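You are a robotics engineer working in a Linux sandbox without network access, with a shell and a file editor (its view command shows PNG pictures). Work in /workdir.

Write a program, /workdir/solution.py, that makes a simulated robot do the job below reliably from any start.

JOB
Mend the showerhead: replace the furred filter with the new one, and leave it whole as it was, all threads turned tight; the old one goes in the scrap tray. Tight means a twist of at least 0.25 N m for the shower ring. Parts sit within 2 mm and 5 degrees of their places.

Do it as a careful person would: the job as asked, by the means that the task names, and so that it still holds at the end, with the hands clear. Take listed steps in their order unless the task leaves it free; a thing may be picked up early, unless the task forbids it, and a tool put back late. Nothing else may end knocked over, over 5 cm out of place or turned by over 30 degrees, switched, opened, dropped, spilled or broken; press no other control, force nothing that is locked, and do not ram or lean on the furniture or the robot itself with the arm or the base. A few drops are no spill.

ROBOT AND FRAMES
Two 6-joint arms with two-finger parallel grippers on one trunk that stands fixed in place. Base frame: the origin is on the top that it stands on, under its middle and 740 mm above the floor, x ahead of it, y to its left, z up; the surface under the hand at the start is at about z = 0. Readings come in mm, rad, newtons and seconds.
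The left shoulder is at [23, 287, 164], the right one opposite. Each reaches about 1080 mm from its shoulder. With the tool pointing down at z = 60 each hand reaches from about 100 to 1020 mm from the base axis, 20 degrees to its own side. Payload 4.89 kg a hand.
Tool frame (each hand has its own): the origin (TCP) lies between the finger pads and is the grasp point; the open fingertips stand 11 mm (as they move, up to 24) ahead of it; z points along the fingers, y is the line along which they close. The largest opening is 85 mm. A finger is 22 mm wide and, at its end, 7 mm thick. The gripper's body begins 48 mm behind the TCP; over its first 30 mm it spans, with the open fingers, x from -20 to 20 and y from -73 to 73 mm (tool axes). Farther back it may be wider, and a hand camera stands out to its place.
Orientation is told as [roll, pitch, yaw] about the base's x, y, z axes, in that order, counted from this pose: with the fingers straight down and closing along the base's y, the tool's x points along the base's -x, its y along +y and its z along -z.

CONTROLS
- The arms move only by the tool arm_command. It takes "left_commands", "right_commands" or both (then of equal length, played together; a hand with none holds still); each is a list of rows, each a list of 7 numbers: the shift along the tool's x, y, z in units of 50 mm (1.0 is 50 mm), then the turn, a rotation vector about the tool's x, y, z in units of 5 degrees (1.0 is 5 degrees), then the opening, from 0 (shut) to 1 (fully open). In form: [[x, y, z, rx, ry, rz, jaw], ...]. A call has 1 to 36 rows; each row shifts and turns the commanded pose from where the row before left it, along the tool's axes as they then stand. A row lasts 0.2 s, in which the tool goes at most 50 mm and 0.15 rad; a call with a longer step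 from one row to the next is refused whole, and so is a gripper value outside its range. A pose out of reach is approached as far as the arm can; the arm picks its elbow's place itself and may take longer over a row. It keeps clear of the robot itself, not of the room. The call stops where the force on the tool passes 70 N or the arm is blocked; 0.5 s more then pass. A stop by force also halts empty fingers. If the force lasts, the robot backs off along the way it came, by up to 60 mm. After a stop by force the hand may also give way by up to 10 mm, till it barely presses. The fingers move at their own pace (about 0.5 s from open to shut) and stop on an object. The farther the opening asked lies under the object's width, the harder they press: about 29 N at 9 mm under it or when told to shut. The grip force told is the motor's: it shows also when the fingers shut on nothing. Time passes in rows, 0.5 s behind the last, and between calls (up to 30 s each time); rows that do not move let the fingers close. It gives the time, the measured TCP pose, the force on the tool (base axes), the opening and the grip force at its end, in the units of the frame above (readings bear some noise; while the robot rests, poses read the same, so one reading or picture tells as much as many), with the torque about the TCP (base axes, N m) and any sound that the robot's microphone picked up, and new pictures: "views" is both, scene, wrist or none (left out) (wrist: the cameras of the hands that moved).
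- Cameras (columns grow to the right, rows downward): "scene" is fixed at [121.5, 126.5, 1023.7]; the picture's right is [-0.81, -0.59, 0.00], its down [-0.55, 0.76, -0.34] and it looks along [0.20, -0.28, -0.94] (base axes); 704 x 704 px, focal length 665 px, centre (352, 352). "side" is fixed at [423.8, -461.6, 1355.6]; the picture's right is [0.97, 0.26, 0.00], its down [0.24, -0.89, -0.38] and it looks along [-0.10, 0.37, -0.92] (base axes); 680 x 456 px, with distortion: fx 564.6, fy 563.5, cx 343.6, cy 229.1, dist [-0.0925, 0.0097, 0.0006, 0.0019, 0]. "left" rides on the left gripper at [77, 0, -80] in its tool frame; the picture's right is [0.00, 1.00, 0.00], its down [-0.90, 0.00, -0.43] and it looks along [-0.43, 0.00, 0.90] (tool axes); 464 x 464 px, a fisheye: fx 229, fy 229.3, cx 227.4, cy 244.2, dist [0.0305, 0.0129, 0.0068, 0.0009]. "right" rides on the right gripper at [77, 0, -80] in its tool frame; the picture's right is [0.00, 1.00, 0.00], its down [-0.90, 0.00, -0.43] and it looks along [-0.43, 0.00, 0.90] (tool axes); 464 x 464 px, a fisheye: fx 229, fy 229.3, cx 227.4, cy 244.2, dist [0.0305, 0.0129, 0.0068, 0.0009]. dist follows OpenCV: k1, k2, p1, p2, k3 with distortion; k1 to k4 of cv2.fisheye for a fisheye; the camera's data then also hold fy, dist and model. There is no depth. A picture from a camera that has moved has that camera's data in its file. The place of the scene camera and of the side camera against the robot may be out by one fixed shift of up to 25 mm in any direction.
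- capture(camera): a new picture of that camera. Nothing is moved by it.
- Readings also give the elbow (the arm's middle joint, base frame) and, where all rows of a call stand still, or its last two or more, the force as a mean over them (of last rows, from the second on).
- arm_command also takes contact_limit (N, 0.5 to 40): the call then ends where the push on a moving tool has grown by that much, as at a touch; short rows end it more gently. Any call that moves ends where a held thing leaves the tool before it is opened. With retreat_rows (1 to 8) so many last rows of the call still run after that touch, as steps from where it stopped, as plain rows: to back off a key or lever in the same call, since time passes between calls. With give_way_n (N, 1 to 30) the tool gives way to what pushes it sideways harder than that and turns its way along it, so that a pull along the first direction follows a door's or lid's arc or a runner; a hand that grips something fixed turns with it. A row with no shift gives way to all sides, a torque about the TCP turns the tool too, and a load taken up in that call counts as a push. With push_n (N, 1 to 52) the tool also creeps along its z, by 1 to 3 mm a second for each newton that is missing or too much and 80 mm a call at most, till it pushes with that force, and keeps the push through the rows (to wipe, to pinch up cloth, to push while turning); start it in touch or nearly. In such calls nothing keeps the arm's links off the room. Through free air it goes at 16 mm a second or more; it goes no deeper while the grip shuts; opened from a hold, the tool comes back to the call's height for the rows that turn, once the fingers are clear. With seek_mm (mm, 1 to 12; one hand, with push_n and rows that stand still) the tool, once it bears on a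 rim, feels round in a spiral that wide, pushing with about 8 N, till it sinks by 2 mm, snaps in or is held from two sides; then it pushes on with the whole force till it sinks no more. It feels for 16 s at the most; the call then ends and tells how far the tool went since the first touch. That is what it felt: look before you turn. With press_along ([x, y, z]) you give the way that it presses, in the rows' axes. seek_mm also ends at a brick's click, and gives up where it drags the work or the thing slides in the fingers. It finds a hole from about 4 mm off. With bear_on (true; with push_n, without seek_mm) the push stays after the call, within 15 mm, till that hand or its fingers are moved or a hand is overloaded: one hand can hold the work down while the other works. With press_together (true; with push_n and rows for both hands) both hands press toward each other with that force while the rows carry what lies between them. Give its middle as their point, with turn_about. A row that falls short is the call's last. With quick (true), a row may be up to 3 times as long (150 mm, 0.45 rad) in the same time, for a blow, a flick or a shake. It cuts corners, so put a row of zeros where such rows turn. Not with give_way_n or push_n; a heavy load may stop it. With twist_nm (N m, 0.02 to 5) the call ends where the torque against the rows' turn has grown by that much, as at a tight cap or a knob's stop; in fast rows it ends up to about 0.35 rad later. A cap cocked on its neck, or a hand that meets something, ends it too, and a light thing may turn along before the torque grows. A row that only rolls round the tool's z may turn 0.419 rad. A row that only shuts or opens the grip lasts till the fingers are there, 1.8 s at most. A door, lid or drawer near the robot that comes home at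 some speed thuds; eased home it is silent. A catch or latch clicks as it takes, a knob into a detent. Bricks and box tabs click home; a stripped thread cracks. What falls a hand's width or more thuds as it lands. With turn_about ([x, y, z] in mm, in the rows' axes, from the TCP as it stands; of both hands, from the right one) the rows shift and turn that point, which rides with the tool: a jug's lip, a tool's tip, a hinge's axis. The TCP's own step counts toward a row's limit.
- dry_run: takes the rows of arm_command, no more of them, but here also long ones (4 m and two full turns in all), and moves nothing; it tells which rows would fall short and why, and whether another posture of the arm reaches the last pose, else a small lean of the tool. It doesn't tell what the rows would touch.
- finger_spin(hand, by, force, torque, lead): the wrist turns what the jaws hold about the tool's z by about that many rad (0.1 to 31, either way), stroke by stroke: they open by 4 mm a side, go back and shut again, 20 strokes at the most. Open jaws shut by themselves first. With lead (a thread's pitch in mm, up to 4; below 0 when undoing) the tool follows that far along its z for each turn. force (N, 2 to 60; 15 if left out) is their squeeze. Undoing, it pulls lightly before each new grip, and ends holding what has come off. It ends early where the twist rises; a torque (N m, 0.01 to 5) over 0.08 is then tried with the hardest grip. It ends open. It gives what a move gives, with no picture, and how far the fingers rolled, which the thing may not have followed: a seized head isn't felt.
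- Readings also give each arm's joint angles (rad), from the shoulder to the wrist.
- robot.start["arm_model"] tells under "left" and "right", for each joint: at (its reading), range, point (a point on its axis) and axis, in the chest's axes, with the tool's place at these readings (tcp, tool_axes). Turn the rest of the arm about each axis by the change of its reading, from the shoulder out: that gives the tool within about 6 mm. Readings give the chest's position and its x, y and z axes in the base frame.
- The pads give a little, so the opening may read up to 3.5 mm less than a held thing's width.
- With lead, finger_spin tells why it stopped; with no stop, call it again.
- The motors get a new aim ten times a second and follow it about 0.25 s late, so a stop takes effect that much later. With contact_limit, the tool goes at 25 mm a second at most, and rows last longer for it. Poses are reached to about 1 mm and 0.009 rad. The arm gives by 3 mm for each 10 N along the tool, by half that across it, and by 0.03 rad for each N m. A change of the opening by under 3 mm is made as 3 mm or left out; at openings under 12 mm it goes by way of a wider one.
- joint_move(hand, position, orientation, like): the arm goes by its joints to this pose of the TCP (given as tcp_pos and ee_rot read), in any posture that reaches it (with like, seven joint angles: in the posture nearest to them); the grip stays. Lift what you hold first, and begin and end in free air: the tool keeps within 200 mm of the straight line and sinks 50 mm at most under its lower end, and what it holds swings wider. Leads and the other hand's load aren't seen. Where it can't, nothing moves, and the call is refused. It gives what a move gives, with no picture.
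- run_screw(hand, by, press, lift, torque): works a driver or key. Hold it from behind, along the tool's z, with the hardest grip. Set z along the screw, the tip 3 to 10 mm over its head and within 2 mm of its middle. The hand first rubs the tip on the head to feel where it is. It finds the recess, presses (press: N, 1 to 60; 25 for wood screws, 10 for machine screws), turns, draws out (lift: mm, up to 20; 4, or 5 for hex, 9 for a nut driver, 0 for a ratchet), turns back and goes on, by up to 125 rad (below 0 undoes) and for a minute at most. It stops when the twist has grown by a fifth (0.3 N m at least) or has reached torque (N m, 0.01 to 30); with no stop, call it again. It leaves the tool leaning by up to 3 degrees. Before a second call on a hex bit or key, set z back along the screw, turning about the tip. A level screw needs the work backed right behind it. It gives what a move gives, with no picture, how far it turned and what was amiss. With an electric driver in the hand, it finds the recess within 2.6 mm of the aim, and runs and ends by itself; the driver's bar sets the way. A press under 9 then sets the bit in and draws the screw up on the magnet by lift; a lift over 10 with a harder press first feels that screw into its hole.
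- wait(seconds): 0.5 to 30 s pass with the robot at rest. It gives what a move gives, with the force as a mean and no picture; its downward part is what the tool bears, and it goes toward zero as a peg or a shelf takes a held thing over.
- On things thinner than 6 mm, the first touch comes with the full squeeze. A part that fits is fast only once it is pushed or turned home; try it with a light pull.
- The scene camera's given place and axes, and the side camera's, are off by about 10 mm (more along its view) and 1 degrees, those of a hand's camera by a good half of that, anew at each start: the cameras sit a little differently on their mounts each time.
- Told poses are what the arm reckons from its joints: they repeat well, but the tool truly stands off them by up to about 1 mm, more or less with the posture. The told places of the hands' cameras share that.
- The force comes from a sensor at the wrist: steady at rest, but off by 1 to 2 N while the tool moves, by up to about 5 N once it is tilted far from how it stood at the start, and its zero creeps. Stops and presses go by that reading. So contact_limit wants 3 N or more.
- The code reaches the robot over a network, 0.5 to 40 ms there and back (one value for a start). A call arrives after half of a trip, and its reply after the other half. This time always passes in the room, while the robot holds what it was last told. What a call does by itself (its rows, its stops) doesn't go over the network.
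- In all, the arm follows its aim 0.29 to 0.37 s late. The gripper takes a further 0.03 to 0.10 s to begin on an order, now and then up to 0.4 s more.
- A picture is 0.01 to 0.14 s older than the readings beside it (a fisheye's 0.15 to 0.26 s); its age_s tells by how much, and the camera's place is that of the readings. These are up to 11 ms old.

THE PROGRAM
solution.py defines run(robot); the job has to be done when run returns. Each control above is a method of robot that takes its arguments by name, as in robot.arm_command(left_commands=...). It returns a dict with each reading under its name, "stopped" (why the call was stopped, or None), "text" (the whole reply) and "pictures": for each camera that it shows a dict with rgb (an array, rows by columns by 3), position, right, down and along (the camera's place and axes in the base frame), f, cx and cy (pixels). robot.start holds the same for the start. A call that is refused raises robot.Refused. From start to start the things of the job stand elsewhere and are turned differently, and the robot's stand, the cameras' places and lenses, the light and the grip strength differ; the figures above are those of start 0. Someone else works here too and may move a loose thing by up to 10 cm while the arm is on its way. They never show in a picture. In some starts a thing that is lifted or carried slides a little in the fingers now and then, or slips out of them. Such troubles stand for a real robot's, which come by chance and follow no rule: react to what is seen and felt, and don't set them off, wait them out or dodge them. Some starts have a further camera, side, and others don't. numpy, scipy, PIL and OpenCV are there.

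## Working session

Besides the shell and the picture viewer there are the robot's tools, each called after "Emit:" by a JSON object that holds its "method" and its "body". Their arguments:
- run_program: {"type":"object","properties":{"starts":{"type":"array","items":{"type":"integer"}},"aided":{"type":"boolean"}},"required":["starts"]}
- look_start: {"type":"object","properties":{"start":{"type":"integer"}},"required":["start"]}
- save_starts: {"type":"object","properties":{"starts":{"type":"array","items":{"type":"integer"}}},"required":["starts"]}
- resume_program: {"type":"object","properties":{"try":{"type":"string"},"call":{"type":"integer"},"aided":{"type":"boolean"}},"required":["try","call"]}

Start 0 reads:
t: 0.0
left_tcp_pos: [541.3, 147.1, 265.1]
left_ee_rot: [-0.002, 0.002, -0.003]
left_contact_force: [0.2, 0.2, 0.0]
left_moment: [-0.03, 0.03, 0.0]
left_grip_width: 85.2
left_grasp_force: 0.0
left_joint angles: [0.271, 0.124, 0.0, 1.648, 1.772, 1.567, 0.265]
left_elbow: [108.8, 399.0, 586.2]
right_tcp_pos: [624.3, -417.1, 257.7]
right_ee_rot: [-0.002, 0.002, 0.0]
right_contact_force: [0.0, 0.0, 0.2]
right_moment: [0.0, 0.0, 0.0]
right_grip_width: 85.2
right_grasp_force: 0.2
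right_joint angles: [-0.234, 0.155, 0.0, 1.632, 1.785, 1.573, -0.236]
right_elbow: [125.2, -428.1, 584.2]
chest position: [-0.1, 0.3, 163.8]
chest axes: [[1.0, 0.0, 0.0], [0.0, 1.0, 0.0], [0.0, 0.0, 1.0]]
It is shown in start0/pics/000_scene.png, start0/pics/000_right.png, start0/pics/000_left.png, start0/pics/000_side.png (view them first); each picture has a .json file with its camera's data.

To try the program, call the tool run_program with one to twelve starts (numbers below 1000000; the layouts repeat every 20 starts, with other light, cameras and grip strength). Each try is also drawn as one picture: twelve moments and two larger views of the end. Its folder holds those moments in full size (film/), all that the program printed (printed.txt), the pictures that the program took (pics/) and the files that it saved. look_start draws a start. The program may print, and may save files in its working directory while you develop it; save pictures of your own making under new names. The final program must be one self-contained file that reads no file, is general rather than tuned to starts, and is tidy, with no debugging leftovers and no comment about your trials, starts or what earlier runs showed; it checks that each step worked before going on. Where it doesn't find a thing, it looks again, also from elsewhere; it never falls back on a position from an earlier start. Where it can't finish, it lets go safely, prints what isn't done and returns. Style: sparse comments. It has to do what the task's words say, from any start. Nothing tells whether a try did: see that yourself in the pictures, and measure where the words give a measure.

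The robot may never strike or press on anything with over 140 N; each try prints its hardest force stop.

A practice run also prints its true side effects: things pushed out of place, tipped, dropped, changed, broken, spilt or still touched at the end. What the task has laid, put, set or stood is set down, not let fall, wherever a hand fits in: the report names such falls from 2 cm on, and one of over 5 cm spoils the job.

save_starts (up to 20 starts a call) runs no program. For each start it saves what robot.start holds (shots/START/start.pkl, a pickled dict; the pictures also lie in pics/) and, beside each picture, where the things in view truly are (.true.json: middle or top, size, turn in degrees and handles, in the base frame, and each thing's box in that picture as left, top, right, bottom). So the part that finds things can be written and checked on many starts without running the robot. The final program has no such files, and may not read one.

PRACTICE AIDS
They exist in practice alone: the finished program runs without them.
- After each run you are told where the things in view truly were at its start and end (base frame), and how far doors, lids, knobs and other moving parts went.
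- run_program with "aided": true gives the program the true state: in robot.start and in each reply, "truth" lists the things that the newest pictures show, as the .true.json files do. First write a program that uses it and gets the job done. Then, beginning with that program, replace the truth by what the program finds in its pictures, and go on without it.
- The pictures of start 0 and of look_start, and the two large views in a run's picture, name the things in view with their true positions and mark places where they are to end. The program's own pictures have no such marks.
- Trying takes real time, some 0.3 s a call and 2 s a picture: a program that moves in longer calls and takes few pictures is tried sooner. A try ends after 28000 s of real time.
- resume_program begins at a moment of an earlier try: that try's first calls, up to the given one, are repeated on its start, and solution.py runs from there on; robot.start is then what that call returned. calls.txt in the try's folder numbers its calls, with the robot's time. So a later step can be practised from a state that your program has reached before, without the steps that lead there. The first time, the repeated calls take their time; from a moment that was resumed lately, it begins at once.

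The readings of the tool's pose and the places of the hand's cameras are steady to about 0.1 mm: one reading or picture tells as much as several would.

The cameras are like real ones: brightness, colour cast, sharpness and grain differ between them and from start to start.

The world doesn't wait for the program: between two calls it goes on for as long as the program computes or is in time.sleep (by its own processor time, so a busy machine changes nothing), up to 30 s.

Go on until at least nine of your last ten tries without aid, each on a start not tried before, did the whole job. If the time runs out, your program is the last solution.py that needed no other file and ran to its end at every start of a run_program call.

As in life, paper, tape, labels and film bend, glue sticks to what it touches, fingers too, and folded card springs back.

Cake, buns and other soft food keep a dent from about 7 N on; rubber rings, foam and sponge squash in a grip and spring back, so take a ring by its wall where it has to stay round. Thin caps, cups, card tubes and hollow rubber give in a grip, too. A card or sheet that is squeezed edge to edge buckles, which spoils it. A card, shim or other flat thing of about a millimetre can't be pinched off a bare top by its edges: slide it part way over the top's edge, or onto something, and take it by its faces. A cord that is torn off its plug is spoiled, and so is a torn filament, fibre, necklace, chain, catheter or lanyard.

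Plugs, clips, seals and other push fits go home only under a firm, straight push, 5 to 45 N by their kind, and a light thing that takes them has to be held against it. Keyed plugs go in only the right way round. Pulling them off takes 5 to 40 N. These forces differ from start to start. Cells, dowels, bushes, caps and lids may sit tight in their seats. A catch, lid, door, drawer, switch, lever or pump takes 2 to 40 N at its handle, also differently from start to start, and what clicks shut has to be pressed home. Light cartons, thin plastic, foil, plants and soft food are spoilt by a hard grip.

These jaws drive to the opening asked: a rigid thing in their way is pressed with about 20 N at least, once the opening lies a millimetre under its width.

```bash
cd /workdir; ls -laR . | head -50; cat start0/pics/*.json | head -150; nproc; free -g; python3 -V
```

```text
.:
total 16
drwxr-xr-x  4 agent agent 4096 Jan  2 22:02 .
drwxr-xr-x 22 root  root  4096 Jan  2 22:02 ..
drwxr-xr-x  2 agent agent 4096 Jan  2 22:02 pics
drwxr-xr-x  3 agent agent 4096 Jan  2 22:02 start0

./pics:
total 8
drwxr-xr-x 2 agent agent 4096 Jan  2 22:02 .
drwxr-xr-x 4 agent agent 4096 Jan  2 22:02 ..

./start0:
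total 12
drwxr-xr-x 3 agent agent 4096 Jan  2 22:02 .
drwxr-xr-x 4 agent agent 4096 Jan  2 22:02 ..
drwxr-xr-x 2 agent agent 4096 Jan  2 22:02 pics

./start0/pics:
total 1688
drwxr-xr-x 2 agent agent   4096 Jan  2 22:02 .
drwxr-xr-x 3 agent agent   4096 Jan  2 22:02 ..
-rw-r--r-- 1 agent agent    269 Jan  1  1970 000_left.json
-rw-r--r-- 1 agent agent 327668 Jan  1  1970 000_left.png
-rw-r--r-- 1 agent agent    265 Jan  1  1970 000_right.json
-rw-r--r-- 1 agent agent 226754 Jan  1  1970 000_right.png
-rw-r--r-- 1 agent agent    195 Jan  1  1970 000_scene.json
-rw-r--r-- 1 agent agent 697222 Jan  1  1970 000_scene.png
-rw-r--r-- 1 agent agent    272 Jan  1  1970 000_side.json
-rw-r--r-- 1 agent agent 445016 Jan  1  1970 000_side.png
{"position": [465.3, 146.3, 345.0], "right": [0.0027, 1.0, -0.0016], "down": [0.9027, -0.0017, 0.4303], "along": [0.4303, -0.0027, -0.9027], "f": 229.0, "cx": 227.4, "cy": 244.2, "fy": 229.3, "dist": [0.0305, 0.0129, 0.0068, 0.0009], "model": "fisheye", "age_s": 0.255}{"position": [547.1, -417.6, 336.7], "right": [-0.0016, 1.0, -0.0001], "down": [0.9028, 0.0014, 0.43], "along": [0.43, 0.0007, -0.9028], "f": 229.0, "cx": 227.4, "cy": 244.2, "fy": 229.3, "dist": [0.0305, 0.0129, 0.0068, 0.0009], "model": "fisheye", "age_s": 0.235}{"position": [121.5, 126.5, 1023.7], "right": [-0.8093, -0.5874, 0.0], "down": [-0.5516, 0.76, -0.3436], "along": [0.2018, -0.2781, -0.9391], "f": 664.9, "cx": 352.0, "cy": 352.0, "age_s": 0.027}{"position": [423.8, -461.6, 1355.6], "right": [0.9659, 0.259, 0.0], "down": [0.2392, -0.892, -0.3834], "along": [-0.0993, 0.3704, -0.9236], "f": 564.6, "cx": 343.6, "cy": 229.1, "fy": 563.5, "dist": [-0.0925, 0.0097, 0.0006, 0.0019, 0], "model": "radial", "age_s": 0.038}2
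               total        used        free      shared  buff/cache   available
Mem:               3           0           3           0           0           3
Swap:              0           0           0
Python 3.13.15
```

View /workdir/start0/pics/000_scene.png

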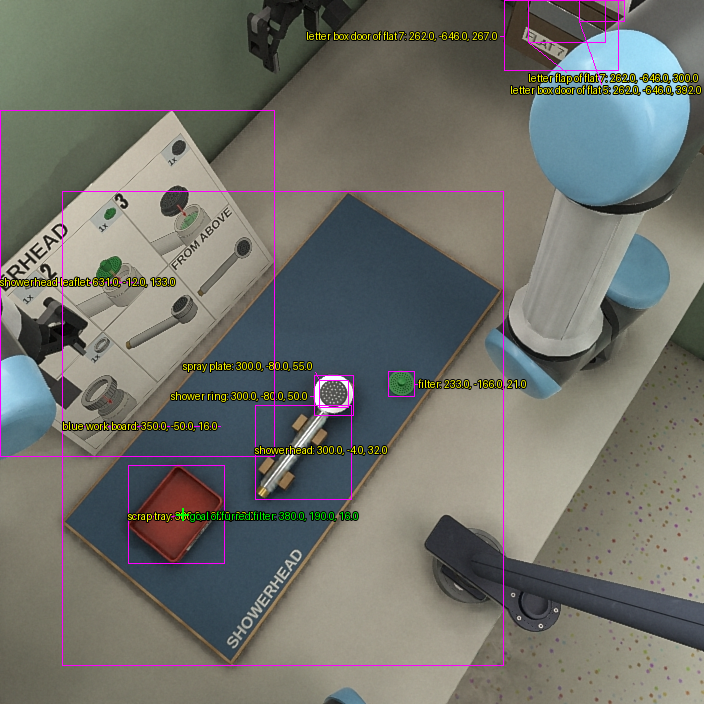

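View /workdir/start0/pics/000_right.png

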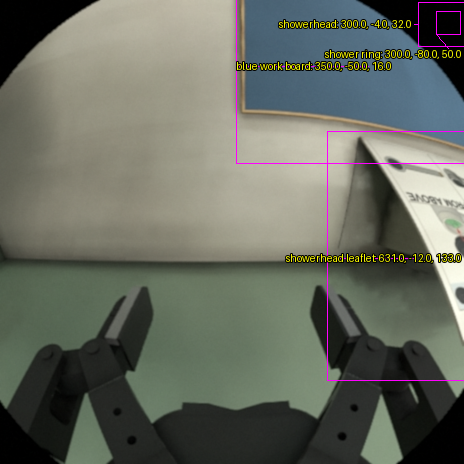

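View /workdir/start0/pics/000_left.png

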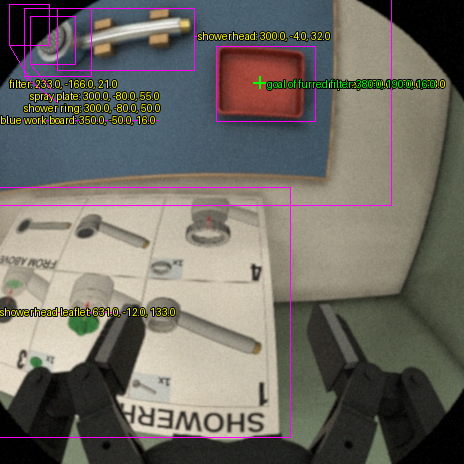

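View /workdir/start0/pics/000_side.png

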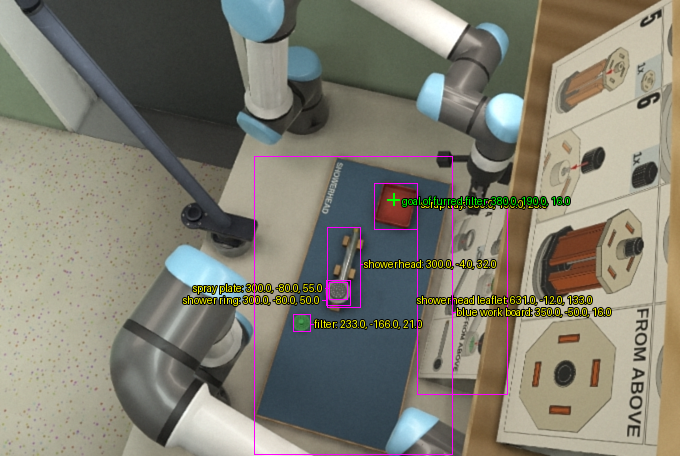

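Emit:
{"method": "save_starts", "body": {"starts": [0,1,2,3,4,5,6,7,8,9,10,11,12,13,14,15,16,17,18,19]}}

```text
shots/0: start.pkl, pics/000_scene.true.json, pics/000_right.true.json, pics/000_left.true.json, pics/000_side.true.json
shots/1: start.pkl, pics/000_scene.true.json, pics/000_right.true.json, pics/000_left.true.json, pics/000_side.true.json
shots/2: start.pkl, pics/000_scene.true.json, pics/000_right.true.json, pics/000_left.true.json, pics/000_side.true.json
shots/3: start.pkl, pics/000_scene.true.json, pics/000_right.true.json, pics/000_left.true.json, pics/000_side.true.json
shots/4: start.pkl, pics/000_scene.true.json, pics/000_right.true.json, pics/000_left.true.json, pics/000_side.true.json
shots/5: start.pkl, pics/000_scene.true.json, pics/000_right.true.json, pics/000_left.true.json
shots/6: start.pkl, pics/000_scene.true.json, pics/000_right.true.json, pics/000_left.true.json, pics/000_side.true.json
shots/7: start.pkl, pics/000_scene.true.json, pics/000_right.true.json, pics/000_left.true.json, pics/000_side.true.json
shots/8: start.pkl, pics/000_scene.true.json, pics/000_right.true.json, pics/000_left.true.json, pics/000_side.true.json
shots/9: start.pkl, pics/000_scene.true.json, pics/000_right.true.json, pics/000_left.true.json, pics/000_side.true.json
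shots/10: start.pkl, pics/000_scene.true.json, pics/000_right.true.json, pics/000_left.true.json, pics/000_side.true.json
shots/11: start.pkl, pics/000_scene.true.json, pics/000_right.true.json, pics/000_left.true.json, pics/000_side.true.json
shots/12: start.pkl, pics/000_scene.true.json, pics/000_right.true.json, pics/000_left.true.json, pics/000_side.true.json
shots/13: start.pkl, pics/000_scene.true.json, pics/000_right.true.json, pics/000_left.true.json, pics/000_side.true.json
shots/14: start.pkl, pics/000_scene.true.json, pics/000_right.true.json, pics/000_left.true.json
shots/15: start.pkl, pics/000_scene.true.json, pics/000_right.true.json, pics/000_left.true.json, pics/000_side.true.json
shots/16: start.pkl, pics/000_scene.true.json, pics/000_right.true.json, pics/000_left.true.json, pics/000_side.true.json
shots/17: start.pkl, pics/000_scene.true.json, pics/000_right.true.json, pics/000_left.true.json, pics/000_side.true.json
shots/18: start.pkl, pics/000_scene.true.json, pics/000_right.true.json, pics/000_left.true.json, pics/000_side.true.json
shots/19: start.pkl, pics/000_scene.true.json, pics/000_right.true.json, pics/000_left.true.json, pics/000_side.true.json
```

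```bash
cd /workdir; ls shots/0 shots/0/pics; cat shots/0/pics/000_scene.true.json; echo; python3 -c "
import pickle
s=pickle.load(open('shots/0/start.pkl','rb'))
for k,v in s.items():
    if k=='pictures':
        for c,p in v.items(): print(c,{a:(b if a!='rgb' else b.shape) for a,b in p.items()})
    else: print(k,v)
"
```

```text
shots/0:
pics
start.pkl

shots/0/pics:
000_left.json
000_left.png
000_left.true.json
000_right.json
000_right.png
000_right.true.json
000_scene.json
000_scene.png
000_scene.true.json
000_side.json
000_side.png
000_side.true.json
{"time_s": 0.0, "things": [{"name": "filter", "centre": [233.0, -166.0, 21.0], "size": [41.0, 41.0, 18.0], "yaw": 171.0, "tilt": 0, "foot_top_z": [12.0, 30.0], "box": [388, 371, 414, 396]}, {"name": "spray plate", "centre": [300.0, -80.0, 55.0], "size": [49.0, 49.0, 18.0], "yaw": -90.0, "tilt": 0, "foot_top_z": [46.0, 64.0], "box": [319, 380, 348, 407]}, {"name": "shower ring", "centre": [300.0, -80.0, 50.0], "size": [58.0, 58.0, 15.0], "yaw": -90.0, "tilt": 0, "foot_top_z": [43.0, 58.0], "box": [314, 375, 353, 415]}, {"name": "scrap", "top": [380.0, 190.0, 16.0], "size": [104.0, 84.0], "yaw": -90.0}, {"name": "showerhead leaflet", "centre": [631.0, -12.0, 133.0], "size": [420.0, 193.0, 265.0], "yaw": -92.0, "tilt": 0, "foot_top_z": [0.0, 265.0], "box": [0, 110, 274, 456]}, {"name": "scrap tray", "centre": [380.0, 190.0, 23.0], "size": [110.0, 90.0, 22.0], "yaw": -90.0, "tilt": 0, "foot_top_z": [12.0, 34.0], "box": [128, 465, 224, 563]}, {"name": "blue work board", "centre": [350.0, -50.0, 16.0], "size": [700.0, 320.0, 32.0], "yaw": -90.0, "tilt": 0, "foot_top_z": [0.0, 32.0], "box": [62, 191, 503, 665]}, {"name": "showerhead", "centre": [300.0, -4.0, 32.0], "size": [207.0, 54.0, 40.0], "yaw": -90.0, "tilt": 0, "foot_top_z":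 [12.0, 52.0], "box": [255, 405, 351, 499]}, {"name": "letter box door of flat 7", "centre": [262.0, -646.0, 267.0], "handles": [[239.0, -627.0, 250.0]], "moves": "turns", "axis": [0.0, 0.0, -1.0], "pivot": [395.0, -645.0, 214.0], "now": 0.0, "shut_open": [0.0, 88.0], "box": [504, 0, 618, 70]}, {"name": "letter flap of flat 7", "centre": [262.0, -646.0, 300.0], "handles": [[262.0, -645.0, 294.0]], "moves": "turns", "axis": [-1.0, 0.0, 0.0], "pivot": [395.0, -646.0, 314.0], "now": -0.0, "shut_open": [0.0, 80.0], "box": [528, 0, 605, 42]}, {"name": "letter box door of flat 5", "centre": [262.0, -646.0, 392.0], "handles": [[239.0, -627.0, 375.0]], "moves": "turns", "axis": [0.0, 0.0, -1.0], "pivot": [395.0, -645.0, 339.0], "now": 0.0, "shut_open": [0.0, 88.0], "box": [579, 0, 624, 21]}]}
stopped None
text t: 0.0
left_tcp_pos: [541.3, 147.1, 265.1]
left_ee_rot: [-0.002, 0.002, -0.003]
left_contact_force: [0.2, 0.2, 0.0]
left_moment: [-0.03, 0.03, 0.0]
left_grip_width: 85.2
left_grasp_force: 0.0
left_joint angles: [0.271, 0.124, 0.0, 1.648, 1.772, 1.567, 0.265]
left_elbow: [108.8, 399.0, 586.2]
right_tcp_pos: [624.3, -417.1, 257.7]
right_ee_rot: [-0.002, 0.002, 0.0]
right_contact_force: [0.0, 0.0, 0.2]
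right_moment: [0.0, 0.0, 0.0]
right_grip_width: 85.2
right_grasp_force: 0.2
right_joint angles: [-0.234, 0.155, 0.0, 1.632, 1.785, 1.573, -0.236]
right_elbow: [125.2, -428.1, 584.2]
chest position: [-0.1, 0.3, 163.8]
chest axes: [[1.0, 0.0, 0.0], [0.0, 1.0, 0.0], [0.0, 0.0, 1.0]]
t 0.0
left_tcp_pos [541.3, 147.1, 265.1]
left_ee_rot [-0.002, 0.002, -0.003]
left_contact_force [0.2, 0.2, 0.0]
left_moment [-0.03, 0.03, 0.0]
left_grip_width 85.2
left_grasp_force 0.0
left_joint angles [0.271, 0.124, 0.0, 1.648, 1.772, 1.567, 0.265]
left_elbow [108.8, 399.0, 586.2]
right_tcp_pos [624.3, -417.1, 257.7]
right_ee_rot [-0.002, 0.002, 0.0]
right_contact_force [0.0, 0.0, 0.2]
right_moment [0.0, 0.0, 0.0]
right_grip_width 85.2
right_grasp_force 0.2
right_joint angles [-0.234, 0.155, 0.0, 1.632, 1.785, 1.573, -0.236]
right_elbow [125.2, -428.1, 584.2]
chest position [-0.1, 0.3, 163.8]
chest axes [[1.0, 0.0, 0.0], [0.0, 1.0, 0.0], [0.0, 0.0, 1.0]]
scene {'position': array([ 121.5,  126.5, 1023.7]), 'right': array([-0.8093, -0.5874,  0.    ]), 'down': array([-0.5516,  0.76  , -0.3436]), 'along': array([ 0.2018, -0.2781, -0.9391]), 'f': 664.9, 'cx': 352.0, 'cy': 352.0, 'age_s': 0.027, 'rgb': (704, 704, 3)}
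right {'position': array([ 547.1, -417.6,  336.7]), 'right': array([-1.6e-03,  1.0e+00, -1.0e-04]), 'down': array([0.9028, 0.0014, 0.43  ]), 'along': array([ 4.300e-01,  7.000e-04, -9.028e-01]), 'f': 229.0, 'cx': 227.4, 'cy': 244.2, 'fy': 229.3, 'dist': array([0.0305, 0.0129, 0.0068, 0.0009]), 'model': 'fisheye', 'age_s': 0.235, 'rgb': (464, 464, 3)}
left {'position': array([465.3, 146.3, 345. ]), 'right': array([ 0.0027,  1.    , -0.0016]), 'down': array([ 0.9027, -0.0017,  0.4303]), 'along': array([ 0.4303, -0.0027, -0.9027]), 'f': 229.0, 'cx': 227.4, 'cy': 244.2, 'fy': 229.3, 'dist': array([0.0305, 0.0129, 0.0068, 0.0009]), 'model': 'fisheye', 'age_s': 0.255, 'rgb': (464, 464, 3)}
side {'position': array([ 423.8, -461.6, 1355.6]), 'right': array([0.9659, 0.259 , 0.    ]), 'down': array([ 0.2392, -0.892 , -0.3834]), 'along': array([-0.0993,  0.3704, -0.9236]), 'f': 564.6, 'cx': 343.6, 'cy': 229.1, 'fy': 563.5, 'dist': array([-0.0925,  0.0097,  0.0006,  0.0019,  0.    ]), 'model': 'radial', 'age_s': 0.038, 'rgb': (456, 680, 3)}
arm_model {'left': {'at': [0.27, 0.12392, 0.00017, 1.64829, 1.77203, 1.56818, 0.26616], 'range': [[-2.96706, 2.96706], [-1.65806, 1.95477], [0.0, 0.0], [0.03491, 2.86234], [-1.15192, 4.76475], [-2.96706, 2.96706], [-3.05433, 3.05433]], 'point': [[60.0, 420.0, 0.0], [23.2, 287.0, 0.0], [23.2, 287.0, 0.0], [108.8, 399.2, 421.8], [478.9, 296.8, 343.3], [445.1, 174.4, 343.3], [541.4, 147.5, 243.3]], 'axis': [[0.0, 0.0, -1.0], [0.2667, 0.9638, 0.0], [0.0, 0.0, 0.0], [0.2667, 0.9638, 0.0], [-0.2667, -0.9638, 0.0], [0.9638, -0.2667, -0.0002], [0.0009, 0.0025, 1.0]], 'slides': [False, False, False, False, False, False, False], 'tcp': [541.2, 147.2, 101.2], 'tool_axes': [[-1.0, 0.0038, 0.0009], [0.0038, 1.0, -0.0025], [-0.0009, -0.0025, -1.0]]}, 'right':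 {'at': [-0.23422, 0.15481, 0.0, 1.63223, 1.78617, 1.57202, -0.23492], 'range': [[-2.96706, 2.96706], [-1.65806, 1.95477], [0.0, 0.0], [0.03491, 2.86234], [-1.15192, 4.76475], [-2.96706, 2.96706], [-3.05433, 3.05433]], 'point': [[60.0, -420.0, 0.0], [92.0, -285.8, 0.0], [92.0, -285.8, 0.0], [125.4, -428.4, 419.9], [497.8, -517.3, 335.8], [527.3, -393.7, 335.8], [624.4, -417.0, 235.7]], 'axis': [[0.0, 0.0, 1.0], [0.2321, 0.9727, 0.0], [0.0, 0.0, 0.0], [0.2321, 0.9727, 0.0], [-0.2321, -0.9727, 0.0], [-0.9727, 0.2321, 0.0009], [-0.0012, -0.0009, -1.0]], 'slides': [False, False, False, False, False, False, False], 'tcp': [624.3, -417.2, 93.7], 'tool_axes': [[-1.0, -0.0006, 0.0012], [-0.0006, 1.0, -0.0009], [-0.0012, -0.0009, -1.0]]}}
```

```bash
cd /workdir; python3 -c "
from PIL import Image
import numpy as np
for b in range(0,20,4):
    W=Image.new('RGB',(1408,1408))
    for i in range(4):
        W.paste(Image.open(f'shots/{b+i}/pics/000_scene.png'),((i%2)*704,(i//2)*704))
    W.save(f'/tmp/m{b}.png')
"
```

```text
(no output)
```

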